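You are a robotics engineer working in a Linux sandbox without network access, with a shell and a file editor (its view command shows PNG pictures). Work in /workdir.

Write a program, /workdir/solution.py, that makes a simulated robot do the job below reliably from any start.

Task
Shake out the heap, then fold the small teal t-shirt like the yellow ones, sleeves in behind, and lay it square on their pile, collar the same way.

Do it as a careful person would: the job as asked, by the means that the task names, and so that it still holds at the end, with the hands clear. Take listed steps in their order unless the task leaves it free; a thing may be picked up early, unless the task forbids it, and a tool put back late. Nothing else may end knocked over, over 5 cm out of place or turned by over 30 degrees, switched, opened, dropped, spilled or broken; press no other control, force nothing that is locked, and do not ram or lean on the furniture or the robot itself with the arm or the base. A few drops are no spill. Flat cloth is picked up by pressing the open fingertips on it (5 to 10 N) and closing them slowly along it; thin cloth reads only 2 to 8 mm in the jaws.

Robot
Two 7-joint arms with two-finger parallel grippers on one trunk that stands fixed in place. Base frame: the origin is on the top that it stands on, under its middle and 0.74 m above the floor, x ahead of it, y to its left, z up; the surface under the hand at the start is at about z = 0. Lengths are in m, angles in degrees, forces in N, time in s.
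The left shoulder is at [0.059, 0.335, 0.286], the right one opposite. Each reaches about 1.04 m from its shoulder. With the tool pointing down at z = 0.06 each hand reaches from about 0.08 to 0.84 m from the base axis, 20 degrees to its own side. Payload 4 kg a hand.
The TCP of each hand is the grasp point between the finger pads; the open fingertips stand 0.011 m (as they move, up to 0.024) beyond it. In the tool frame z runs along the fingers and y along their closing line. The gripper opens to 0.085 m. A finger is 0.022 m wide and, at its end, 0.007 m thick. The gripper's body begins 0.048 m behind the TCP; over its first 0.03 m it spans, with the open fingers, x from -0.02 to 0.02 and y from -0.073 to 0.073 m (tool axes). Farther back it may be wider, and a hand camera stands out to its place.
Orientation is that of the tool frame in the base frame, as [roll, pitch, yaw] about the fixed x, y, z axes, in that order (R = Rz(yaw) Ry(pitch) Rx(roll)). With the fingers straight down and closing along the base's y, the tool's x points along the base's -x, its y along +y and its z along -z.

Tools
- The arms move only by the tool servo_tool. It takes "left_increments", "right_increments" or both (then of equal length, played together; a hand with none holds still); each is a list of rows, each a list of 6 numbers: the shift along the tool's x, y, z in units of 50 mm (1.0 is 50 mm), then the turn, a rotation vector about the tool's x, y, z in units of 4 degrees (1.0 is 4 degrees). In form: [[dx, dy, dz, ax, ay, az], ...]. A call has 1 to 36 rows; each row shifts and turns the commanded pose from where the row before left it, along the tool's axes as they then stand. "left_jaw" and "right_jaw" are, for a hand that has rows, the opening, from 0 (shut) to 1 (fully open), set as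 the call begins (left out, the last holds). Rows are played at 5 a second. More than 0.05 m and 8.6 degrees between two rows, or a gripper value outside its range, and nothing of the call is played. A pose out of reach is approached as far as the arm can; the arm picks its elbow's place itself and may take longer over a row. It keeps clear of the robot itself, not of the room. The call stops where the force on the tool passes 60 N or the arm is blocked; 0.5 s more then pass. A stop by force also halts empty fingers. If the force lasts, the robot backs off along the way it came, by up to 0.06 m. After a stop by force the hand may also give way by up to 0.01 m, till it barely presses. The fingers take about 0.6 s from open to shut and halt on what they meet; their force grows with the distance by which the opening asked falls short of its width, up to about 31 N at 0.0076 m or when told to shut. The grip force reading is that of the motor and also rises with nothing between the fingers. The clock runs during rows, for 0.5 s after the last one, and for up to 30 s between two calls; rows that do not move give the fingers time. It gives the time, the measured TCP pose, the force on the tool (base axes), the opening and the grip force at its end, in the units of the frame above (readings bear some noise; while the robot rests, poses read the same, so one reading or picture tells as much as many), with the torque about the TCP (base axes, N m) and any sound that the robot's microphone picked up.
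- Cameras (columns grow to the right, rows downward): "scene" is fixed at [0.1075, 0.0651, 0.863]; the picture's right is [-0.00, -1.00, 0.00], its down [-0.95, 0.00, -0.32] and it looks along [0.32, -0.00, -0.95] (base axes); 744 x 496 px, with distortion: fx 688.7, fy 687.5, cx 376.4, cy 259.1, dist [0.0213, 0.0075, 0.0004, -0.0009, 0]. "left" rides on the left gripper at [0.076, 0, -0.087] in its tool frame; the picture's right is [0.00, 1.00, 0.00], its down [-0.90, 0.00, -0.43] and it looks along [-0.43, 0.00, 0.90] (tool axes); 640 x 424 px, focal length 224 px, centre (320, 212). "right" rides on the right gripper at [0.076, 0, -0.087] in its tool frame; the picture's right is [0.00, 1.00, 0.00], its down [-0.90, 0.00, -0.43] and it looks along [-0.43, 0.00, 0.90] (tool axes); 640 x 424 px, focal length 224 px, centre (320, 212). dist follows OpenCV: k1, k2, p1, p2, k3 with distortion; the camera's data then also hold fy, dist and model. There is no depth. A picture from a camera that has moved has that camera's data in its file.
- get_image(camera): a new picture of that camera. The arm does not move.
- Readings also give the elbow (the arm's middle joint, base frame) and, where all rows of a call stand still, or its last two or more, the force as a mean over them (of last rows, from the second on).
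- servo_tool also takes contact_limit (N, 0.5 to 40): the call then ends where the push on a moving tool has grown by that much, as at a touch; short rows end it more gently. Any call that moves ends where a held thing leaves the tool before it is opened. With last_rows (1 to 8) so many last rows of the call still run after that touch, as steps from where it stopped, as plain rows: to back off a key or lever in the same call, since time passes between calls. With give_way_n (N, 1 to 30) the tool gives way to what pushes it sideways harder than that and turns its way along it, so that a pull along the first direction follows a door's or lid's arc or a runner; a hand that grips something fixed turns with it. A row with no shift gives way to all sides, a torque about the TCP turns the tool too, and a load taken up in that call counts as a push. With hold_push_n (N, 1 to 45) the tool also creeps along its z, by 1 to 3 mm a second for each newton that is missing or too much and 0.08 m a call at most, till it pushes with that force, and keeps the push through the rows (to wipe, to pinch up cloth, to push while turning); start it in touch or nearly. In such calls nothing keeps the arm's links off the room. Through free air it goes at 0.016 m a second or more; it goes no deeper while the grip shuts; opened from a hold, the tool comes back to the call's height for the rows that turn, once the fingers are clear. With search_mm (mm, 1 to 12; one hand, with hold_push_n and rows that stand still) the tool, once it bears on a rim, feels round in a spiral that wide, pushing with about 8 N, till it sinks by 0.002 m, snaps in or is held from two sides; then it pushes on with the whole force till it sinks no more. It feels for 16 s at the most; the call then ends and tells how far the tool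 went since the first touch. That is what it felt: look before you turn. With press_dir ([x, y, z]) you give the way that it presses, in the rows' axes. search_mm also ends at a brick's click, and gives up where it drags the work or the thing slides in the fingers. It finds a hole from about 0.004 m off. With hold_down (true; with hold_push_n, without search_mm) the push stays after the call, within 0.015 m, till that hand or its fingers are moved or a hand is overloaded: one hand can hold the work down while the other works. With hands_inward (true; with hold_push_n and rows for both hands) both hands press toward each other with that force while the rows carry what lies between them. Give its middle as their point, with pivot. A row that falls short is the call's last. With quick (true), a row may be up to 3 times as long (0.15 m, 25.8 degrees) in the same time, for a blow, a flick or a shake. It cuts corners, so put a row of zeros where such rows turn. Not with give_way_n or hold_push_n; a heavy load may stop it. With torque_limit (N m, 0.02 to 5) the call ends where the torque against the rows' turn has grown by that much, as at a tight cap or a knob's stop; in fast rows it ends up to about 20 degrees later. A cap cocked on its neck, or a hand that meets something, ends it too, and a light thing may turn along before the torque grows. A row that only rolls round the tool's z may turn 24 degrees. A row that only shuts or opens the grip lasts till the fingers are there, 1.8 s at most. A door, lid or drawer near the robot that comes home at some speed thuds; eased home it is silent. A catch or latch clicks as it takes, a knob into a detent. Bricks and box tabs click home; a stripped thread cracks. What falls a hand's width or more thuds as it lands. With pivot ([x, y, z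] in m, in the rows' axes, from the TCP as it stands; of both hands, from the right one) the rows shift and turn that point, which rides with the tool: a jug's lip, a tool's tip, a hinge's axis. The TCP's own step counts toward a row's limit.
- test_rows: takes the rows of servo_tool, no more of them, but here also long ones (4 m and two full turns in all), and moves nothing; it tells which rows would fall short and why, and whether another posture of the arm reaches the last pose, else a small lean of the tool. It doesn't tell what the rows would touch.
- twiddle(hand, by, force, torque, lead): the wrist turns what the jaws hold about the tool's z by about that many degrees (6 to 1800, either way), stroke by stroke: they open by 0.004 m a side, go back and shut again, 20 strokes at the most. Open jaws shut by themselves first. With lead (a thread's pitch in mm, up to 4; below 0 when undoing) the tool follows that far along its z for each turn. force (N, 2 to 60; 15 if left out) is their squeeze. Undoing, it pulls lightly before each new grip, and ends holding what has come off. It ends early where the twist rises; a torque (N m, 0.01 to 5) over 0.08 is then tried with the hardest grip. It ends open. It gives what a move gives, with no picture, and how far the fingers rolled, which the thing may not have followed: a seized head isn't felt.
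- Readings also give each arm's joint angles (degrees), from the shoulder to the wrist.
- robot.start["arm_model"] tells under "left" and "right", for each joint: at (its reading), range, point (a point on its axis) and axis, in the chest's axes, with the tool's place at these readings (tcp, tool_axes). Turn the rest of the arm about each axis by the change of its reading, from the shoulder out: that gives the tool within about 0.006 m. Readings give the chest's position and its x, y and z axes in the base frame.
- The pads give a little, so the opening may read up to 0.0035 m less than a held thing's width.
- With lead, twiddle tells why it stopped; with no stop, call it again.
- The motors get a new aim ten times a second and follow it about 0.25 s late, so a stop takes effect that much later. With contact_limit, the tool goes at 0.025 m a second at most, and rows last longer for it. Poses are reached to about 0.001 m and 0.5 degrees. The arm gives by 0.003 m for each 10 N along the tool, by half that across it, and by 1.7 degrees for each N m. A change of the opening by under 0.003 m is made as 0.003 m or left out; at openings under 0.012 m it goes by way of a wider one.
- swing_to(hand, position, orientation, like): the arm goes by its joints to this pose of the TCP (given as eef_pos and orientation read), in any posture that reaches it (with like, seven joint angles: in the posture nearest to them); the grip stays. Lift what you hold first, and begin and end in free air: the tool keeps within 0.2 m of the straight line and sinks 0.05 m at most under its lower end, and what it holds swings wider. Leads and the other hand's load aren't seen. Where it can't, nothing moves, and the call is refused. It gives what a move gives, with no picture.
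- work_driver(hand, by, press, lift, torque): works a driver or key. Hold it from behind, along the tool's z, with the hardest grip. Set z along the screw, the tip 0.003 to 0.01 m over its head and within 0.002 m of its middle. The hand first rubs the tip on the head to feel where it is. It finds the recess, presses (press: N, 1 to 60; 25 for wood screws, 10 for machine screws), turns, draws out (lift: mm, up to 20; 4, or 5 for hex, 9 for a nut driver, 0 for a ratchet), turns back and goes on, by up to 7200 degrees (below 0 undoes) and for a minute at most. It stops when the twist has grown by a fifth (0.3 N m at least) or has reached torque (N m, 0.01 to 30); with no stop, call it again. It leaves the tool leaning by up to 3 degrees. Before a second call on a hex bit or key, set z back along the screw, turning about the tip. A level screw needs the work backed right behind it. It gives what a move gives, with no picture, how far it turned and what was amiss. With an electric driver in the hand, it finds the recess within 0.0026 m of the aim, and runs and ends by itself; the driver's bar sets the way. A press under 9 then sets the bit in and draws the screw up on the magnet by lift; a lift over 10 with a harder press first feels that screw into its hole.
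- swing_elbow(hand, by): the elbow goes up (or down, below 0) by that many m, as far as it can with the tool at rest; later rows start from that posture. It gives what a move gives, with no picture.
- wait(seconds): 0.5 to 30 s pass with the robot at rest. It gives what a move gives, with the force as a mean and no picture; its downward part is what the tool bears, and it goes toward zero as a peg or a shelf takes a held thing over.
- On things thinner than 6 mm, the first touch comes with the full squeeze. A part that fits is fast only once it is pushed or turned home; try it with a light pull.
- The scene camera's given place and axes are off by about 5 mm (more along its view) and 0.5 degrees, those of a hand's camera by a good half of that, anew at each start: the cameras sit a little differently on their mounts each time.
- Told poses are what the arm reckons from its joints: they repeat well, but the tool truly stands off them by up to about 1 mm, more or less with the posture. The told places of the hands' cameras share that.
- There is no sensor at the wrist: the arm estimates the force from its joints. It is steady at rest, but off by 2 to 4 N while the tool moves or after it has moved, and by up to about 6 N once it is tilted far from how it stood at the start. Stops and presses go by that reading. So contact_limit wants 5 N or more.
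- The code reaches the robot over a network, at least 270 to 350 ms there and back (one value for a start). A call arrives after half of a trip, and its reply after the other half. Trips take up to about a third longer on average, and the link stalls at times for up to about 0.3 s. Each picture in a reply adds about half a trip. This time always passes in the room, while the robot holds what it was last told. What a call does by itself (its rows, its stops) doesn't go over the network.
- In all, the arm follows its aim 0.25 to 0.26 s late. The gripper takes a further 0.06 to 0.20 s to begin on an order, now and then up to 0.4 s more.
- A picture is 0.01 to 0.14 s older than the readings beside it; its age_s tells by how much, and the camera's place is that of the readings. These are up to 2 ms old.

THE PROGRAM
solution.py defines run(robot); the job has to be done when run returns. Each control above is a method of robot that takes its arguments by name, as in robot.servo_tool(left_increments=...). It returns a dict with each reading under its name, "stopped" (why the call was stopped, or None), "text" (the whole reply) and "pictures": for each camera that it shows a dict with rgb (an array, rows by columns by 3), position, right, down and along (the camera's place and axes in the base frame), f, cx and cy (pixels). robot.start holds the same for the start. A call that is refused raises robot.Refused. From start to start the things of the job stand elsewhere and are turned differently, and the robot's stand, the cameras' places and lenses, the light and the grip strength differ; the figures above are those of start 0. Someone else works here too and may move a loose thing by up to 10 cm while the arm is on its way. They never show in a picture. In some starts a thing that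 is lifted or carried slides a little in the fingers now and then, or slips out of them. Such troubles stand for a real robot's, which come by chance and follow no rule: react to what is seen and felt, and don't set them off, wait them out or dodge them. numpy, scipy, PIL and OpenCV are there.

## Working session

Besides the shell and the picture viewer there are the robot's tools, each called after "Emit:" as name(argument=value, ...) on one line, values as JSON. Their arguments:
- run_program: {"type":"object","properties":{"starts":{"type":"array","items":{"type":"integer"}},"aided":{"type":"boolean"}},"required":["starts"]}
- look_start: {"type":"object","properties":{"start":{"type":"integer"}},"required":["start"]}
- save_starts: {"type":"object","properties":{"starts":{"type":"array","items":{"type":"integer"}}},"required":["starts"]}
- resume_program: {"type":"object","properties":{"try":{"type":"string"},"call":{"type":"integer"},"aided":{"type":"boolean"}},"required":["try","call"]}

Start 0 reads:
time_s: 0.0
left_eef_pos: [0.408, 0.2124, 0.3477]
left_orientation: [-180.0, 0.1, 180.0]
left_contact_force: [0.0, 0.0, 0.0]
left_wrist_torque: [0.0, 0.0, 0.0]
left_width: 0.0853
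left_grip_force: 0.0
left_joint angles: [-13.7, 10.7, -39.1, 89.7, 6.8, 82.0, 154.2]
left_elbow: [0.1301, 0.3542, 0.6999]
right_eef_pos: [0.4467, -0.1104, 0.2977]
right_orientation: [179.9, 0.1, -179.9]
right_contact_force: [0.0, 0.0, 0.0]
right_wrist_torque: [0.0, 0.0, 0.0]
right_width: 0.0853
right_grip_force: 0.1
right_joint angles: [5.6, 23.1, -35.4, 83.8, 13.5, 77.3, 138.3]
right_elbow: [0.2221, -0.3211, 0.674]
chest position: [0.0002, 0.0, 0.2859]
chest axes: [[1.0, 0.0, 0.0], [0.0, 1.0, 0.0], [0.0, 0.0, 1.0]]
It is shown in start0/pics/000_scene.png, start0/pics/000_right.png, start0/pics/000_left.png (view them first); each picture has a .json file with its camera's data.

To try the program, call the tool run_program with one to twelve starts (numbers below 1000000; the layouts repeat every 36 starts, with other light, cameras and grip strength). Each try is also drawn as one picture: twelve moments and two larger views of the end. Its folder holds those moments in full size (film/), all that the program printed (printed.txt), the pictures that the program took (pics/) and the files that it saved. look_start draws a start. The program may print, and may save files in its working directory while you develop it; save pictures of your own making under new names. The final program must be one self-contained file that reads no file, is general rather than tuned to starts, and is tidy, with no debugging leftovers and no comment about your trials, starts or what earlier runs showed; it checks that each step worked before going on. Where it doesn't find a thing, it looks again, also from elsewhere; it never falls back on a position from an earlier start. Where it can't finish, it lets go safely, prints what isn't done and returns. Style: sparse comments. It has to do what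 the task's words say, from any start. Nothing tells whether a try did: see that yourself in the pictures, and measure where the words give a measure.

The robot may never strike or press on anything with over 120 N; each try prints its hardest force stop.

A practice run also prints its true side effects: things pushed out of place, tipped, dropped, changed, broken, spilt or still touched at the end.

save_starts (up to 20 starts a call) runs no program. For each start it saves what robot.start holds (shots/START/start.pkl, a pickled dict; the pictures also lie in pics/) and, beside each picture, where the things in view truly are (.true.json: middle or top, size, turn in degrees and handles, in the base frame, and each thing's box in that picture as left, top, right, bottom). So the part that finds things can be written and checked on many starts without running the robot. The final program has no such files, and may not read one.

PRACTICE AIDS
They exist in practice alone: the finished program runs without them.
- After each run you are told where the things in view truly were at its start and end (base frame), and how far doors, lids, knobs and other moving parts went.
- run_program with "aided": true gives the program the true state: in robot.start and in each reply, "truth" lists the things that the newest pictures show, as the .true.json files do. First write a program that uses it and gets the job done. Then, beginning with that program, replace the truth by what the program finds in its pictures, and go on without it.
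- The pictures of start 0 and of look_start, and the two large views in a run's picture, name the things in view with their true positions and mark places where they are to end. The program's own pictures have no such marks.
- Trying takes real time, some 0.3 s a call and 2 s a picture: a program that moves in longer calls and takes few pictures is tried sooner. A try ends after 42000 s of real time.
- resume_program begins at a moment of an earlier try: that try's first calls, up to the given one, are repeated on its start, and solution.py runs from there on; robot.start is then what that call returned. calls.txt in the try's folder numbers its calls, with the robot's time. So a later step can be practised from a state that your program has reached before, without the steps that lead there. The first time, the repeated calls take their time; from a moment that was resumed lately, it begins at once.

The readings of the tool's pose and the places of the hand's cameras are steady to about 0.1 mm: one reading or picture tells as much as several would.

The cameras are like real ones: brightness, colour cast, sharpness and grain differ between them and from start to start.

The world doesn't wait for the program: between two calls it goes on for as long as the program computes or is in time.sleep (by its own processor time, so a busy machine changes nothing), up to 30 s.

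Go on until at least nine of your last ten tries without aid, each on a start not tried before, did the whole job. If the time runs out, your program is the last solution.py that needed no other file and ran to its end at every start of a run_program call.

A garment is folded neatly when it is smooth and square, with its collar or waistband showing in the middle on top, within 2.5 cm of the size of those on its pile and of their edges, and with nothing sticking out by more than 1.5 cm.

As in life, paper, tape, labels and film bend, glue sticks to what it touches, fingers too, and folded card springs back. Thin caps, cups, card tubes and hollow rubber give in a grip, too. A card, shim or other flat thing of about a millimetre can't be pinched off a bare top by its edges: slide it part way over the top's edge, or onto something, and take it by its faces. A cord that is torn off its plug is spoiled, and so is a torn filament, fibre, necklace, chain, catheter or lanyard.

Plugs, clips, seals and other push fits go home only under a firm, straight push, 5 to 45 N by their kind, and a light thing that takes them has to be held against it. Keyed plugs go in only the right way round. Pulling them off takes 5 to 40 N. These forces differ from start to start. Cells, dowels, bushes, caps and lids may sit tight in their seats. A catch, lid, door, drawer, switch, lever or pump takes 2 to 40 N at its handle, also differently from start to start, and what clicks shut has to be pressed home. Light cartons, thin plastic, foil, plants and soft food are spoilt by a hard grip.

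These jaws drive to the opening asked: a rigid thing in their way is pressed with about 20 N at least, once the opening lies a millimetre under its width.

```bash
cd /workdir; ls -laR . | head -50; cat start0/pics/*.json; nproc; free -g; python3 -V; pip list 2>/dev/null
```

```text
.:
total 16
drwxr-xr-x  4 agent agent 4096 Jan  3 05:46 .
drwxr-xr-x 22 root  root  4096 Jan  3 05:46 ..
drwxr-xr-x  2 agent agent 4096 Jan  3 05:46 pics
drwxr-xr-x  3 agent agent 4096 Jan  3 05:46 start0

./pics:
total 8
drwxr-xr-x 2 agent agent 4096 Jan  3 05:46 .
drwxr-xr-x 4 agent agent 4096 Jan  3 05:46 ..

./start0:
total 12
drwxr-xr-x 3 agent agent 4096 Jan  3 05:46 .
drwxr-xr-x 4 agent agent 4096 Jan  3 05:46 ..
drwxr-xr-x 2 agent agent 4096 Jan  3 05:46 pics

./start0/pics:
total 1224
drwxr-xr-x 2 agent agent   4096 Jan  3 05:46 .
drwxr-xr-x 3 agent agent   4096 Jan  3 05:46 ..
-rw-r--r-- 1 agent agent    196 Jan  1  1970 000_left.json
-rw-r--r-- 1 agent agent 422995 Jan  1  1970 000_left.png
-rw-r--r-- 1 agent agent    196 Jan  1  1970 000_right.json
-rw-r--r-- 1 agent agent 367926 Jan  1  1970 000_right.png
-rw-r--r-- 1 agent agent    269 Jan  1  1970 000_scene.json
-rw-r--r-- 1 agent agent 436677 Jan  1  1970 000_scene.png
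{"position": [0.3303, 0.2121, 0.4339], "right": [-0.0003, 1.0, 0.0008], "down": [0.9026, -0.0001, 0.4304], "along": [0.4304, 0.0008, -0.9026], "f": 223.9, "cx": 320.0, "cy": 212.0, "age_s": 0.036}{"position": [0.3704, -0.1106, 0.3832], "right": [-0.0027, 1.0, 0.0024], "down": [0.9019, 0.0014, 0.4321], "along": [0.4321, 0.0034, -0.9019], "f": 223.9, "cx": 320.0, "cy": 212.0, "age_s": 0.048}{"position": [0.1075, 0.0651, 0.863], "right": [-0.0022, -1.0, 0.0], "down": [-0.9474, 0.0021, -0.32], "along": [0.32, -0.0007, -0.9474], "f": 688.7, "cx": 376.4, "cy": 259.1, "fy": 687.5, "dist": [0.0213, 0.0075, 0.0004, -0.0009, 0], "model": "radial", "age_s": 0.033}2
               total        used        free      shared  buff/cache   available
Mem:               3           0           3           0           0           3
Swap:              0           0           0
Python 3.13.15
```

View /workdir/start0/pics/000_scene.png

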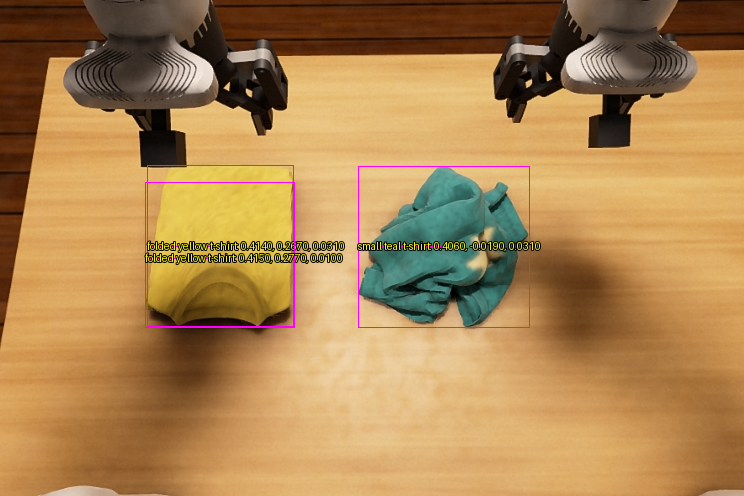

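View /workdir/start0/pics/000_right.png

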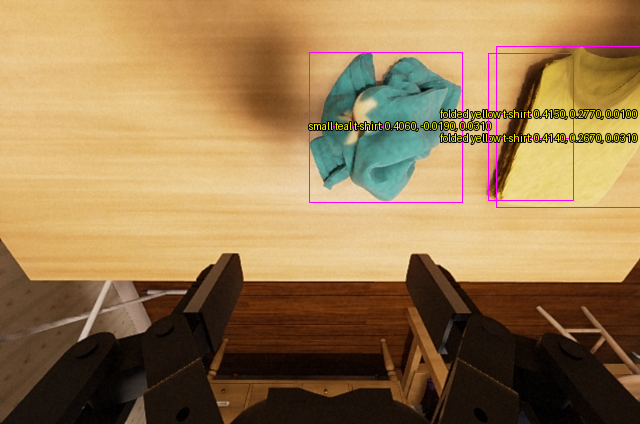

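View /workdir/start0/pics/000_left.png

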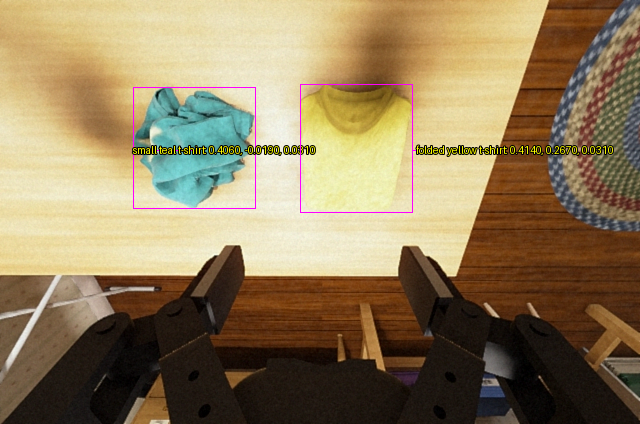

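Emit:
save_starts(starts=[0,1,2,3,4,5,6,7,8,9,10,11,12,13,14,15,16,17])

```text
shots/0: start.pkl, pics/000_scene.true.json, pics/000_right.true.json, pics/000_left.true.json
shots/1: start.pkl, pics/000_scene.true.json, pics/000_right.true.json, pics/000_left.true.json
shots/2: start.pkl, pics/000_scene.true.json, pics/000_right.true.json, pics/000_left.true.json
shots/3: start.pkl, pics/000_scene.true.json, pics/000_right.true.json, pics/000_left.true.json
shots/4: start.pkl, pics/000_scene.true.json, pics/000_right.true.json, pics/000_left.true.json
shots/5: start.pkl, pics/000_scene.true.json, pics/000_right.true.json, pics/000_left.true.json
shots/6: start.pkl, pics/000_scene.true.json, pics/000_right.true.json, pics/000_left.true.json
shots/7: start.pkl, pics/000_scene.true.json, pics/000_right.true.json, pics/000_left.true.json
shots/8: start.pkl, pics/000_scene.true.json, pics/000_right.true.json, pics/000_left.true.json
shots/9: start.pkl, pics/000_scene.true.json, pics/000_right.true.json, pics/000_left.true.json
shots/10: start.pkl, pics/000_scene.true.json, pics/000_right.true.json, pics/000_left.true.json
shots/11: start.pkl, pics/000_scene.true.json, pics/000_right.true.json, pics/000_left.true.json
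shots/12: start.pkl, pics/000_scene.true.json, pics/000_right.true.json, pics/000_left.true.json
shots/13: start.pkl, pics/000_scene.true.json, pics/000_right.true.json, pics/000_left.true.json
shots/14: start.pkl, pics/000_scene.true.json, pics/000_right.true.json, pics/000_left.true.json
shots/15: start.pkl, pics/000_scene.true.json, pics/000_right.true.json, pics/000_left.true.json
shots/16: start.pkl, pics/000_scene.true.json, pics/000_right.true.json, pics/000_left.true.json
shots/17: start.pkl, pics/000_scene.true.json, pics/000_right.true.json, pics/000_left.true.json
```

Emit:
look_start(start=1)

```text
time_s: 0.0
left_eef_pos: [0.4347, 0.5619, 0.2736]
left_orientation: [180.0, -0.2, -179.9]
left_contact_force: [0.0, 0.0, 0.0]
left_wrist_torque: [0.0, 0.0, 0.0]
left_width: 0.0852
left_grip_force: 0.0
left_joint angles: [-13.1, 20.7, 26.6, 89.1, -9.4, 72.7, -139.0]
left_elbow: [0.2061, 0.37, 0.6789]
right_eef_pos: [0.3751, 0.0322, 0.3696]
right_orientation: [180.0, 0.0, 179.9]
right_contact_force: [0.0, 0.0, 0.0]
right_wrist_torque: [0.0, 0.0, 0.0]
right_width: 0.0852
right_grip_force: 0.0
right_joint angles: [51.3, 23.1, 4.1, 65.7, -1.6, 91.2, 132.4]
right_elbow: [0.168, -0.204, 0.6729]
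chest position: [-0.0001, 0.0002, 0.2858]
chest axes: [[1.0, 0.0, 0.0], [0.0, 1.0, 0.0], [0.0, 0.0, 1.0]]
pictures: runs/002_start1/pics/000_scene.png, runs/002_start1/pics/000_right.png, runs/002_start1/pics/000_left.png
```

Emit:
save_starts(starts=[18,19,20,21,22,23,24,25,26,27,28,29,30,31,32,33,34,35])

```text
shots/18: start.pkl, pics/000_scene.true.json, pics/000_right.true.json, pics/000_left.true.json
shots/19: start.pkl, pics/000_scene.true.json, pics/000_right.true.json, pics/000_left.true.json
shots/20: start.pkl, pics/000_scene.true.json, pics/000_right.true.json, pics/000_left.true.json
shots/21: start.pkl, pics/000_scene.true.json, pics/000_right.true.json, pics/000_left.true.json
shots/22: start.pkl, pics/000_scene.true.json, pics/000_right.true.json, pics/000_left.true.json
shots/23: start.pkl, pics/000_scene.true.json, pics/000_right.true.json, pics/000_left.true.json
shots/24: start.pkl, pics/000_scene.true.json, pics/000_right.true.json, pics/000_left.true.json
shots/25: start.pkl, pics/000_scene.true.json, pics/000_right.true.json, pics/000_left.true.json
shots/26: start.pkl, pics/000_scene.true.json, pics/000_right.true.json, pics/000_left.true.json
shots/27: start.pkl, pics/000_scene.true.json, pics/000_right.true.json, pics/000_left.true.json
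shots/28: start.pkl, pics/000_scene.true.json, pics/000_right.true.json, pics/000_left.true.json
shots/29: start.pkl, pics/000_scene.true.json, pics/000_right.true.json, pics/000_left.true.json
shots/30: start.pkl, pics/000_scene.true.json, pics/000_right.true.json, pics/000_left.true.json
shots/31: start.pkl, pics/000_scene.true.json, pics/000_right.true.json, pics/000_left.true.json
shots/32: start.pkl, pics/000_scene.true.json, pics/000_right.true.json, pics/000_left.true.json
shots/33: start.pkl, pics/000_scene.true.json, pics/000_right.true.json, pics/000_left.true.json
shots/34: start.pkl, pics/000_scene.true.json, pics/000_right.true.json, pics/000_left.true.json
shots/35: start.pkl, pics/000_scene.true.json, pics/000_right.true.json, pics/000_left.true.json
```

```bash
cd /workdir; cat shots/0/pics/000_scene.true.json; echo; python3 -c "
import pickle
d=pickle.load(open('shots/0/start.pkl','rb'))
for k,v in d.items():
    if k=='pictures':
        for c,p in v.items(): print(c,{a:(b if a!='rgb' else b.shape) for a,b in p.items()})
    else: print(k,v)
import numpy,scipy,cv2,PIL
print(numpy.__version__,scipy.__version__,cv2.__version__,PIL.__version__)
"; which gcc g++ cc clang; python3 -c "help('modules')" 2>/dev/null | tail -80
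```

```text
{"time_s": 0.0, "things": [{"name": "small teal t-shirt", "centre": [0.406, -0.019, 0.031], "corners": [[0.308, -0.055, 0.001], [0.493, -0.109, 0.019], [0.497, -0.01, 0.074], [0.35, 0.094, 0.002]], "top_z": 0.101, "own_corners": [[0.439, -0.012, 0.008], [0.415, -0.002, 0.001], [0.36, 0.074, 0.001], [0.42, -0.122, 0.002]], "lies_open": 0.21, "neck": [0.361, -0.03, 0.002], "box": [358, 166, 529, 327]}, {"name": "folded yellow t-shirt", "centre": [0.414, 0.267, 0.031], "size": [0.189, 0.229, 0.021], "yaw": 88.0, "tilt": 0, "foot_top_z": [0.021, 0.042], "box": [147, 165, 293, 326]}, {"name": "folded yellow t-shirt", "centre": [0.415, 0.277, 0.01], "size": [0.189, 0.229, 0.021], "yaw": 86.0, "tilt": 0, "foot_top_z": [-0.002, 0.022], "box": [145, 182, 294, 327]}]}
stopped None
text time_s: 0.0
left_eef_pos: [0.408, 0.2124, 0.3477]
left_orientation: [-180.0, 0.1, 180.0]
left_contact_force: [0.0, 0.0, 0.0]
left_wrist_torque: [0.0, 0.0, 0.0]
left_width: 0.0853
left_grip_force: 0.0
left_joint angles: [-13.7, 10.7, -39.1, 89.7, 6.8, 82.0, 154.2]
left_elbow: [0.1301, 0.3542, 0.6999]
right_eef_pos: [0.4467, -0.1104, 0.2977]
right_orientation: [179.9, 0.1, -179.9]
right_contact_force: [0.0, 0.0, 0.0]
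right_wrist_torque: [0.0, 0.0, 0.0]
right_width: 0.0853
right_grip_force: 0.1
right_joint angles: [5.6, 23.1, -35.4, 83.8, 13.5, 77.3, 138.3]
right_elbow: [0.2221, -0.3211, 0.674]
chest position: [0.0002, 0.0, 0.2859]
chest axes: [[1.0, 0.0, 0.0], [0.0, 1.0, 0.0], [0.0, 0.0, 1.0]]
time_s 0.0
left_eef_pos [0.408, 0.2124, 0.3477]
left_orientation [-180.0, 0.1, 180.0]
left_contact_force [0.0, 0.0, 0.0]
left_wrist_torque [0.0, 0.0, 0.0]
left_width 0.0853
left_grip_force 0.0
left_joint angles [-13.7, 10.7, -39.1, 89.7, 6.8, 82.0, 154.2]
left_elbow [0.1301, 0.3542, 0.6999]
right_eef_pos [0.4467, -0.1104, 0.2977]
right_orientation [179.9, 0.1, -179.9]
right_contact_force [0.0, 0.0, 0.0]
right_wrist_torque [0.0, 0.0, 0.0]
right_width 0.0853
right_grip_force 0.1
right_joint angles [5.6, 23.1, -35.4, 83.8, 13.5, 77.3, 138.3]
right_elbow [0.2221, -0.3211, 0.674]
chest position [0.0002, 0.0, 0.2859]
chest axes [[1.0, 0.0, 0.0], [0.0, 1.0, 0.0], [0.0, 0.0, 1.0]]
scene {'position': array([0.1075, 0.0651, 0.863 ]), 'right': array([-0.0022, -1.    ,  0.    ]), 'down': array([-0.9474,  0.0021, -0.32  ]), 'along': array([ 3.200e-01, -7.000e-04, -9.474e-01]), 'f': 688.7, 'cx': 376.4, 'cy': 259.1, 'fy': 687.5, 'dist': array([ 0.0213,  0.0075,  0.0004, -0.0009,  0.    ]), 'model': 'radial', 'age_s': 0.033, 'rgb': (496, 744, 3)}
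right {'position': array([ 0.3704, -0.1106,  0.3832]), 'right': array([-0.0027,  1.    ,  0.0024]), 'down': array([0.9019, 0.0014, 0.4321]), 'along': array([ 0.4321,  0.0034, -0.9019]), 'f': 223.9, 'cx': 320.0, 'cy': 212.0, 'age_s': 0.048, 'rgb': (424, 640, 3)}
left {'position': array([0.3303, 0.2121, 0.4339]), 'right': array([-3.e-04,  1.e+00,  8.e-04]), 'down': array([ 9.026e-01, -1.000e-04,  4.304e-01]), 'along': array([ 4.304e-01,  8.000e-04, -9.026e-01]), 'f': 223.9, 'cx': 320.0, 'cy': 212.0, 'age_s': 0.036, 'rgb': (424, 640, 3)}
arm_model {'left': {'at': [-13.74, 10.66, -39.09, 89.72, 6.77, 81.96, 154.2], 'range': [[-175.0, 175.0], [-126.0, 126.0], [-175.0, 175.0], [2.0, 145.0], [-175.0, 175.0], [-117.0, 117.0], [-175.0, 175.0]], 'point': [[0.06, 0.33, -0.1283], [0.0587, 0.3352, 0.0], [0.095, 0.3507, 0.2068], [0.1302, 0.3542, 0.4143], [0.3133, 0.2586, 0.3861], [0.4077, 0.2127, 0.3714], [0.4078, 0.2125, 0.2039]], 'axis': [[0.0, 0.0, -1.0], [-0.2376, 0.9714, 0.0], [0.1797, 0.044, 0.9827], [0.4176, 0.9011, -0.1167], [0.8916, -0.4311, -0.1388], [0.4353, 0.9003, 0.0], [0.0009, -0.0004, -1.0]], 'slides': [False, False, False, False, False, False, False], 'tcp': [0.4079, 0.2124, 0.0619], 'tool_axes': [[-1.0, 0.0002, -0.0009], [0.0002, 1.0, -0.0004], [0.0009, -0.0004, -1.0]]}, 'right': {'at': [5.63, 23.11, -35.43, 83.77, 13.53, 77.26, 138.31], 'range': [[-175.0, 175.0], [-126.0, 126.0], [-175.0, 175.0], [2.0, 145.0], [-175.0, 175.0], [-117.0, 117.0], [-175.0, 175.0]], 'point': [[0.06, -0.33, -0.1283], [0.0605, -0.3353, 0.0], [0.1433, -0.3336, 0.1935], [0.2216, -0.3207, 0.3885], [0.3693, -0.1802, 0.3445], [0.4462, -0.1111, 0.3213], [0.4465, -0.1108, 0.1539]], 'axis': [[0.0, 0.0, 1.0], [-0.0981, 0.9952, 0.0], [-0.3907, -0.0385, -0.9197], [-0.6105, 0.7586, 0.2276], [-0.7273,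 -0.6508, 0.2182], [-0.667, 0.7451, -0.0007], [-0.0023, -0.0011, 1.0]], 'slides': [False, False, False, False, False, False, False], 'tcp': [0.4468, -0.1106, 0.0118], 'tool_axes': [[-1.0, -0.0025, -0.0023], [-0.0025, 1.0, 0.0011], [0.0023, 0.0011, -1.0]]}}
2.3.5 1.16.1 4.12.0 12.3.0
__future__          _string             fileinput           resource
__hello__           _strptime           fnmatch             rlcompleter
__phello__          _struct             fractions           robot_link
_abc                _suggestions        fsspec              runpy
_aix_support        _symtable           ftplib              sched
_android_support    _sysconfig          functools           scipy
_apple_support      _sysconfigdata__linux_x86_64-linux-gnu gc                  secrets
_ast                _testbuffer         genericpath         select
_asyncio            _testcapi           getopt              selectors
_bisect             _testclinic         getpass             shelve
_blake2             _testclinic_limited gettext             shlex
_bz2                _testexternalinspection glfw                shutil
_codecs             _testimportmultiple glob                signal
_codecs_cn          _testinternalcapi   graphlib            site
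_codecs_hk          _testlimitedcapi    grp                 smtplib
_codecs_iso2022     _testmultiphase     gzip                socket
_codecs_jp          _testsinglephase    hashlib             socketserver
_codecs_kr          _thread             heapq               sqlite3
_codecs_tw          _threading_local    hmac                sre_compile
_collections        _tokenize           html                sre_constants
_collections_abc    _tracemalloc        http                sre_parse
_colorize           _typing             idlelib             ssl
_compat_pickle      _uuid               imaplib             stat
_compression        _warnings           importlib           statistics
_contextvars        _weakref            importlib_resources string
_csv                _weakrefset         inspect             stringprep
_ctypes             _xxtestfuzz         io                  struct
_ctypes_test        _zoneinfo           ipaddress           subprocess
_curses             abc                 itertools           symtable
_curses_panel       absl                json                sys
_datetime           antigravity         keyword             sysconfig
_dbm                argparse            linecache           syslog
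_decimal            array               locale              tabnanny
_elementtree        ast                 logging             tarfile
_functools          asyncio             lzma                tempfile
_gdbm               atexit              mailbox             termios
_hashlib            base64              marshal             test
_heapq              bdb                 math                textwrap
_imp                binascii            mimetypes           this
_interpchannels     bisect              mmap                threading
_interpqueues       builtins            modulefinder        time
_interpreters       bz2                 mujoco              timeit
_io                 cProfile            multiprocessing     tkinter
_ios_support        calendar            netrc               token
_json               cmath               ntpath              tokenize
_locale             cmd                 nturl2path          tomllib
_lsprof             code                numbers             trace
_lzma               codecs              numpy               traceback
_markupbase         codeop              opcode              tracemalloc
_md5                collections         operator            tty
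_multibytecodec     colorsys            optparse            turtle
_multiprocessing    compileall          os                  turtledemo
_opcode             concurrent          pathlib             types
_opcode_metadata    configparser        pdb                 typing
_operator           contextlib          pickle              typing_extensions
_osx_support        contextvars         pickletools         unicodedata
_pickle             copy                pkgutil             unittest
_posixshmem         copyreg             platform            urllib
_posixsubprocess    csv                 plistlib            uuid
_py_abc             ctypes              poplib              venv
_pydatetime         curses              posix               warnings
_pydecimal          cv2                 posixpath           wave
_pyio               dataclasses         pprint              weakref
_pylong             datetime            profile             webbrowser
_pyrepl             dbm                 pstats              wsgiref
_queue              decimal             pty                 xml
_random             difflib             pwd                 xmlrpc
_sha1               dis                 py_compile          xxlimited
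_sha2               doctest             pyclbr              xxlimited_35
_sha3               email               pydoc               xxsubtype
_signal             encodings           pydoc_data          zipapp
_sitebuiltins       ensurepip           pyexpat             zipfile
_socket             enum                queue               zipimport
_sqlite3            errno               quopri              zipp
_sre                etils               random              zlib
_ssl                faulthandler        re                  zoneinfo

Enter any module name to get more help.  Or, type "modules spam" to search
for modules whose name or summary contain the string "spam".
which: no gcc in (/usr/local/sbin:/usr/local/bin:/usr/sbin:/usr/bin:/sbin:/bin)
which: no g++ in (/usr/local/sbin:/usr/local/bin:/usr/sbin:/usr/bin:/sbin:/bin)
which: no cc in (/usr/local/sbin:/usr/local/bin:/usr/sbin:/usr/bin:/sbin:/bin)
which: no clang in (/usr/local/sbin:/usr/local/bin:/usr/sbin:/usr/bin:/sbin:/bin)
```

```bash
cd /workdir; mkdir -p tmp; cat > tmp/mont.py <<'E'
import pickle,json,numpy as np,cv2
for g in range(3):
    ims=[]
    for s in range(g*12,g*12+12):
        d=pickle.load(open(f'shots/{s}/start.pkl','rb'))
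        im=d['pictures']['scene']['rgb'][:,:,::-1].copy()
        cv2.putText(im,str(s),(10,40),0,1.2,(255,255,255),2)
        ims.append(cv2.resize(im,(620,413)))
        t=json.load(open(f'shots/{s}/pics/000_scene.true.json'))['things']
        p=d['pictures']['scene']
        print(s,im.shape,p['position'],p['along'],p['f'])
        for x in t: print('   ',x['name'],x['centre'],x.get('size'),x.get('yaw'),x.get('top_z'),x.get('lies_open'),x.get('foot_top_z'))
    cv2.imwrite(f'tmp/m{g}.jpg',np.vstack([np.hstack(ims[i*3:i*3+3]) for i in range(4)]))
E
python3 tmp/mont.py
```

```text
0 (496, 744, 3) [0.1075 0.0651 0.863 ] [ 3.200e-01 -7.000e-04 -9.474e-01] 688.7
    small teal t-shirt [0.406, -0.019, 0.031] None None 0.101 0.21 None
    folded yellow t-shirt [0.414, 0.267, 0.031] [0.189, 0.229, 0.021] 88.0 None None [0.021, 0.042]
    folded yellow t-shirt [0.415, 0.277, 0.01] [0.189, 0.229, 0.021] 86.0 None None [-0.002, 0.022]
1 (496, 744, 3) [-0.2062  0.4208  1.2803] [ 0.4391 -0.163  -0.8835] 688.7
    small teal t-shirt [0.287, 0.146, 0.031] None None 0.1 0.21 None
    folded yellow t-shirt [0.227, -0.124, 0.031] [0.189, 0.229, 0.021] -88.0 None None [0.021, 0.042]
    folded yellow t-shirt [0.226, -0.132, 0.01] [0.189, 0.229, 0.021] -91.0 None None [-0.002, 0.022]
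2 (496, 744, 3) [0.1269 0.2177 0.9116] [ 0.2834 -0.2538 -0.9248] 688.7
    small teal t-shirt [0.331, -0.052, 0.031] None None 0.101 0.22 None
    folded yellow t-shirt [0.499, 0.159, 0.031] [0.189, 0.229, 0.021] 43.0 None None [0.021, 0.042]
    folded yellow t-shirt [0.508, 0.166, 0.01] [0.189, 0.229, 0.021] 40.0 None None [-0.002, 0.022]
3 (496, 744, 3) [0.3533 0.2024 0.9223] [-0.1288 -0.2961 -0.9464] 688.7
    small teal t-shirt [0.305, -0.041, 0.031] None None 0.101 0.21 None
    folded yellow t-shirt [0.526, 0.163, 0.031] [0.189, 0.229, 0.021] 35.0 None None [0.021, 0.042]
    folded yellow t-shirt [0.537, 0.17, 0.01] [0.189, 0.229, 0.021] 33.0 None None [-0.002, 0.022]
4 (496, 744, 3) [0.1782 0.2006 0.9853] [ 0.0531 -0.1466 -0.9878] 688.7
    small teal t-shirt [0.284, 0.223, 0.031] None None 0.101 0.21 None
    folded yellow t-shirt [0.269, 0.518, 0.031] [0.189, 0.229, 0.021] 103.0 None None [0.021, 0.042]
    folded yellow t-shirt [0.267, 0.52, 0.01] [0.189, 0.229, 0.021] 100.0 None None [-0.002, 0.022]
5 (496, 744, 3) [0.5477 0.0221 0.9787] [-0.2985  0.1964 -0.934 ] 688.7
    small teal t-shirt [0.281, 0.01, 0.031] None None 0.1 0.22 None
    folded yellow t-shirt [0.493, 0.198, 0.031] [0.189, 0.229, 0.021] 68.0 None None [0.021, 0.042]
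    folded yellow t-shirt [0.497, 0.205, 0.01] [0.189, 0.229, 0.021] 65.0 None None [-0.002, 0.022]
6 (496, 744, 3) [-0.0494  0.3312  0.9072] [ 0.4342 -0.0748 -0.8977] 688.7
    small teal t-shirt [0.297, 0.178, 0.031] None None 0.101 0.22 None
    folded yellow t-shirt [0.309, 0.481, 0.031] [0.189, 0.229, 0.021] 89.0 None None [0.021, 0.042]
    folded yellow t-shirt [0.31, 0.492, 0.01] [0.189, 0.229, 0.021] 86.0 None None [-0.002, 0.022]
7 (496, 744, 3) [ 0.0618 -0.3082  1.0268] [ 0.3346  0.0837 -0.9386] 668.9
    small teal t-shirt [0.265, -0.16, 0.031] None None 0.1 0.22 None
    folded yellow t-shirt [0.311, 0.108, 0.031] [0.189, 0.229, 0.021] 102.0 None None [0.021, 0.042]
    folded yellow t-shirt [0.309, 0.11, 0.01] [0.189, 0.229, 0.021] 100.0 None None [-0.002, 0.022]
8 (496, 744, 3) [ 0.5498 -0.1105  0.943 ] [-0.2996 -0.1635 -0.94  ] 688.7
    small teal t-shirt [0.35, -0.172, 0.031] None None 0.101 0.21 None
    folded yellow t-shirt [0.357, 0.133, 0.031] [0.189, 0.229, 0.021] 74.0 None None [0.021, 0.042]
    folded yellow t-shirt [0.362, 0.141, 0.01] [0.189, 0.229, 0.021] 71.0 None None [-0.002, 0.022]
9 (496, 744, 3) [ 0.5172 -0.0265  0.9153] [-0.4066  0.1169 -0.9061] 688.7
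    small teal t-shirt [0.327, 0.023, 0.031] None None 0.1 0.21 None
    folded yellow t-shirt [0.497, 0.219, 0.031] [0.189, 0.229, 0.021] 52.0 None None [0.021, 0.042]
    folded yellow t-shirt [0.499, 0.223, 0.01] [0.189, 0.229, 0.021] 49.0 None None [-0.002, 0.022]
10 (496, 744, 3) [0.1609 0.058  0.8948] [ 0.2278 -0.196  -0.9538] 619.8
    small teal t-shirt [0.341, -0.074, 0.031] None None 0.1 0.22 None
    folded yellow t-shirt [0.371, 0.209, 0.031] [0.189, 0.229, 0.021] 101.0 None None [0.021, 0.042]
    folded yellow t-shirt [0.369, 0.211, 0.01] [0.189, 0.229, 0.021] 99.0 None None [-0.002, 0.022]
11 (496, 744, 3) [ 0.0798 -0.2406  0.995 ] [ 0.2274  0.2953 -0.928 ] 688.7
    small teal t-shirt [0.238, -0.154, 0.031] None None 0.1 0.21 None
    folded yellow t-shirt [0.295, 0.129, 0.031] [0.189, 0.229, 0.021] 102.0 None None [0.021, 0.042]
    folded yellow t-shirt [0.293, 0.131, 0.01] [0.189, 0.229, 0.021] 99.0 None None [-0.002, 0.022]
12 (496, 744, 3) [0.1868 0.1271 0.971 ] [ 0.0527  0.1381 -0.989 ] 522.3
    small teal t-shirt [0.247, 0.071, 0.031] None None 0.1 0.21 None
    folded yellow t-shirt [0.458, 0.301, 0.031] [0.189, 0.229, 0.021] 49.0 None None [0.021, 0.042]
    folded yellow t-shirt [0.461, 0.307, 0.01] [0.189, 0.229, 0.021] 46.0 None None [-0.002, 0.022]
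13 (496, 744, 3) [0.0807 0.0464 0.9486] [ 0.3133 -0.0114 -0.9496] 436.3
    small teal t-shirt [0.202, -0.04, 0.031] None None 0.101 0.21 None
    folded yellow t-shirt [0.285, 0.235, 0.031] [0.189, 0.229, 0.021] 75.0 None None [0.021, 0.042]
    folded yellow t-shirt [0.289, 0.243, 0.01] [0.189, 0.229, 0.021] 72.0 None None [-0.002, 0.022]
14 (496, 744, 3) [0.0623 0.2609 0.9206] [ 0.2488 -0.3232 -0.913 ] 688.7
    small teal t-shirt [0.305, 0.068, 0.031] None None 0.1 0.21 None
    folded yellow t-shirt [0.324, 0.389, 0.031] [0.189, 0.229, 0.021] 86.0 None None [0.021, 0.042]
    folded yellow t-shirt [0.326, 0.401, 0.01] [0.189, 0.229, 0.021] 83.0 None None [-0.002, 0.022]
15 (496, 744, 3) [0.142  0.0277 0.9097] [ 0.2328 -0.1776 -0.9562] 587.9
    small teal t-shirt [0.373, -0.054, 0.031] None None 0.101 0.21 None
    folded yellow t-shirt [0.183, 0.158, 0.031] [0.189, 0.229, 0.021] 150.0 None None [0.021, 0.042]
    folded yellow t-shirt [0.179, 0.159, 0.01] [0.189, 0.229, 0.021] 148.0 None None [-0.002, 0.022]
16 (496, 744, 3) [0.3822 0.0634 0.9036] [-0.2408 -0.0623 -0.9686] 688.7
    small teal t-shirt [0.322, -0.003, 0.031] None None 0.101 0.22 None
    folded yellow t-shirt [0.517, 0.231, 0.031] [0.189, 0.229, 0.021] 32.0 None None [0.021, 0.042]
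    folded yellow t-shirt [0.526, 0.235, 0.01] [0.189, 0.229, 0.021] 29.0 None None [-0.002, 0.022]
17 (496, 744, 3) [0.6617 0.2167 0.9272] [-0.4743 -0.0921 -0.8755] 688.7
    small teal t-shirt [0.347, 0.05, 0.031] None None 0.101 0.21 None
    folded yellow t-shirt [0.541, 0.316, 0.031] [0.189, 0.229, 0.021] 49.0 None None [0.021, 0.042]
    folded yellow t-shirt [0.545, 0.321, 0.01] [0.189, 0.229, 0.021] 46.0 None None [-0.002, 0.022]
18 (496, 744, 3) [0.0051 0.0013 0.9297] [ 0.3177  0.0021 -0.9482] 608.0
    small teal t-shirt [0.231, -0.071, 0.031] None None 0.1 0.21 None
    folded yellow t-shirt [0.302, 0.237, 0.031] [0.189, 0.229, 0.021] 90.0 None None [0.021, 0.042]
    folded yellow t-shirt [0.303, 0.247, 0.01] [0.189, 0.229, 0.021] 87.0 None None [-0.002, 0.022]
19 (496, 744, 3) [ 0.2896 -0.0567  0.9624] [-0.1969  0.0826 -0.9769] 688.7
    small teal t-shirt [0.241, -0.071, 0.031] None None 0.101 0.21 None
    folded yellow t-shirt [0.462, 0.158, 0.031] [0.189, 0.229, 0.021] 20.0 None None [0.021, 0.042]
    folded yellow t-shirt [0.468, 0.155, 0.01] [0.189, 0.229, 0.021] 17.0 None None [-0.002, 0.022]
20 (496, 744, 3) [0.367  0.245  0.9272] [-0.2077 -0.1857 -0.9604] 688.7
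    small teal t-shirt [0.371, 0.155, 0.031] None None 0.101 0.22 None
    folded yellow t-shirt [0.339, 0.44, 0.031] [0.189, 0.229, 0.021] 119.0 None None [0.021, 0.042]
    folded yellow t-shirt [0.337, 0.452, 0.01] [0.189, 0.229, 0.021] 117.0 None None [-0.002, 0.022]
21 (496, 744, 3) [0.5415 0.18   0.919 ] [-0.4329  0.0978 -0.8961] 688.7
    small teal t-shirt [0.307, 0.149, 0.031] None None 0.101 0.21 None
    folded yellow t-shirt [0.24, -0.104, 0.031] [0.189, 0.229, 0.021] -87.0 None None [0.021, 0.042]
    folded yellow t-shirt [0.241, -0.111, 0.01] [0.189, 0.229, 0.021] -89.0 None None [-0.002, 0.022]
22 (496, 744, 3) [-0.0583  0.146   0.9595] [ 0.3558 -0.1616 -0.9205] 688.7
    small teal t-shirt [0.28, 0.145, 0.031] None None 0.101 0.21 None
    folded yellow t-shirt [0.237, -0.137, 0.031] [0.189, 0.229, 0.021] -60.0 None None [0.021, 0.042]
    folded yellow t-shirt [0.239, -0.148, 0.01] [0.189, 0.229, 0.021] -63.0 None None [-0.002, 0.022]
23 (496, 744, 3) [0.5943 0.173  0.8575] [-0.3921 -0.0458 -0.9188] 688.7
    small teal t-shirt [0.445, 0.107, 0.031] None None 0.1 0.21 None
    folded yellow t-shirt [0.662, 0.299, 0.031] [0.189, 0.229, 0.021] 64.0 None None [0.021, 0.042]
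    folded yellow t-shirt [0.665, 0.304, 0.01] [0.189, 0.229, 0.021] 62.0 None None [-0.002, 0.022]
24 (496, 744, 3) [ 0.1548 -0.1064  0.9615] [ 0.245   0.0069 -0.9695] 621.7
    small teal t-shirt [0.339, -0.046, 0.031] None None 0.101 0.21 None
    folded yellow t-shirt [0.396, 0.226, 0.031] [0.189, 0.229, 0.021] 102.0 None None [0.021, 0.042]
    folded yellow t-shirt [0.394, 0.228, 0.01] [0.189, 0.229, 0.021] 99.0 None None [-0.002, 0.022]
25 (496, 744, 3) [0.0583 0.0428 0.8913] [ 0.3425 -0.0206 -0.9393] 688.7
    small teal t-shirt [0.392, -0.064, 0.031] None None 0.101 0.22 None
    folded yellow t-shirt [0.374, 0.251, 0.031] [0.189, 0.229, 0.021] 79.0 None None [0.021, 0.042]
    folded yellow t-shirt [0.377, 0.262, 0.01] [0.189, 0.229, 0.021] 76.0 None None [-0.002, 0.022]
26 (496, 744, 3) [0.2295 0.0479 0.9633] [ 0.0276 -0.1553 -0.9875] 688.7
    small teal t-shirt [0.318, -0.054, 0.031] None None 0.1 0.21 None
    folded yellow t-shirt [0.491, 0.213, 0.031] [0.189, 0.229, 0.021] 37.0 None None [0.021, 0.042]
    folded yellow t-shirt [0.503, 0.221, 0.01] [0.189, 0.229, 0.021] 34.0 None None [-0.002, 0.022]
27 (496, 744, 3) [0.4393 0.1923 0.9788] [-0.2606  0.0162 -0.9653] 688.7
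    small teal t-shirt [0.371, 0.256, 0.031] None None 0.1 0.22 None
    folded yellow t-shirt [0.342, 0.555, 0.031] [0.189, 0.229, 0.021] 118.0 None None [0.021, 0.042]
    folded yellow t-shirt [0.339, 0.567, 0.01] [0.189, 0.229, 0.021] 116.0 None None [-0.002, 0.022]
28 (496, 744, 3) [0.1524 0.2151 0.9455] [ 0.1278  0.0159 -0.9917] 688.7
    small teal t-shirt [0.292, 0.099, 0.031] None None 0.101 0.22 None
    folded yellow t-shirt [0.343, 0.363, 0.031] [0.189, 0.229, 0.021] 79.0 None None [0.021, 0.042]
    folded yellow t-shirt [0.347, 0.374, 0.01] [0.189, 0.229, 0.021] 76.0 None None [-0.002, 0.022]
29 (496, 744, 3) [0.1477 0.0786 0.9352] [ 0.1171  0.3716 -0.921 ] 579.0
    small teal t-shirt [0.306, 0.288, 0.031] None None 0.101 0.22 None
    folded yellow t-shirt [0.305, 0.579, 0.031] [0.189, 0.229, 0.021] 75.0 None None [0.021, 0.042]
    folded yellow t-shirt [0.309, 0.587, 0.01] [0.189, 0.229, 0.021] 72.0 None None [-0.002, 0.022]
30 (496, 744, 3) [-0.0012  0.3642  0.9353] [ 0.3997 -0.236  -0.8857] 688.5
    small teal t-shirt [0.287, 0.115, 0.031] None None 0.1 0.21 None
    folded yellow t-shirt [0.277, 0.406, 0.031] [0.189, 0.229, 0.021] 115.0 None None [0.021, 0.042]
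    folded yellow t-shirt [0.275, 0.416, 0.01] [0.189, 0.229, 0.021] 113.0 None None [-0.002, 0.022]
31 (496, 744, 3) [0.5554 0.2071 0.9305] [-0.3155  0.1205 -0.9412] 688.7
    small teal t-shirt [0.381, 0.133, 0.031] None None 0.101 0.21 None
    folded yellow t-shirt [0.361, 0.451, 0.031] [0.189, 0.229, 0.021] 117.0 None None [0.021, 0.042]
    folded yellow t-shirt [0.359, 0.462, 0.01] [0.189, 0.229, 0.021] 115.0 None None [-0.002, 0.022]
32 (496, 744, 3) [ 0.1252 -0.3213  0.9734] [ 0.2974  0.3327 -0.8949] 613.8
    small teal t-shirt [0.216, -0.107, 0.031] None None 0.1 0.22 None
    folded yellow t-shirt [0.449, 0.114, 0.031] [0.189, 0.229, 0.021] 64.0 None None [0.021, 0.042]
    folded yellow t-shirt [0.451, 0.119, 0.01] [0.189, 0.229, 0.021] 61.0 None None [-0.002, 0.022]
33 (496, 744, 3) [ 0.0672 -0.049   0.9628] [ 0.2425  0.0023 -0.9702] 580.3
    small teal t-shirt [0.261, -0.075, 0.031] None None 0.101 0.21 None
    folded yellow t-shirt [0.285, 0.234, 0.031] [0.189, 0.229, 0.021] 61.0 None None [0.021, 0.042]
    folded yellow t-shirt [0.292, 0.236, 0.01] [0.189, 0.229, 0.021] 59.0 None None [-0.002, 0.022]
34 (496, 744, 3) [ 0.0241 -0.3521  0.9761] [ 0.417   0.2185 -0.8823] 647.6
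    small teal t-shirt [0.252, -0.145, 0.031] None None 0.101 0.22 None
    folded yellow t-shirt [0.3, 0.107, 0.031] [0.189, 0.229, 0.021] 84.0 None None [0.021, 0.042]
    folded yellow t-shirt [0.302, 0.121, 0.01] [0.189, 0.229, 0.021] 82.0 None None [-0.002, 0.022]
35 (496, 744, 3) [0.1322 0.0441 0.8765] [ 0.2698  0.0169 -0.9628] 688.7
    small teal t-shirt [0.446, 0.004, 0.031] None None 0.1 0.21 None
    folded yellow t-shirt [0.405, 0.28, 0.031] [0.189, 0.229, 0.021] 82.0 None None [0.021, 0.042]
    folded yellow t-shirt [0.408, 0.294, 0.01] [0.189, 0.229, 0.021] 79.0 None None [-0.002, 0.022]
```

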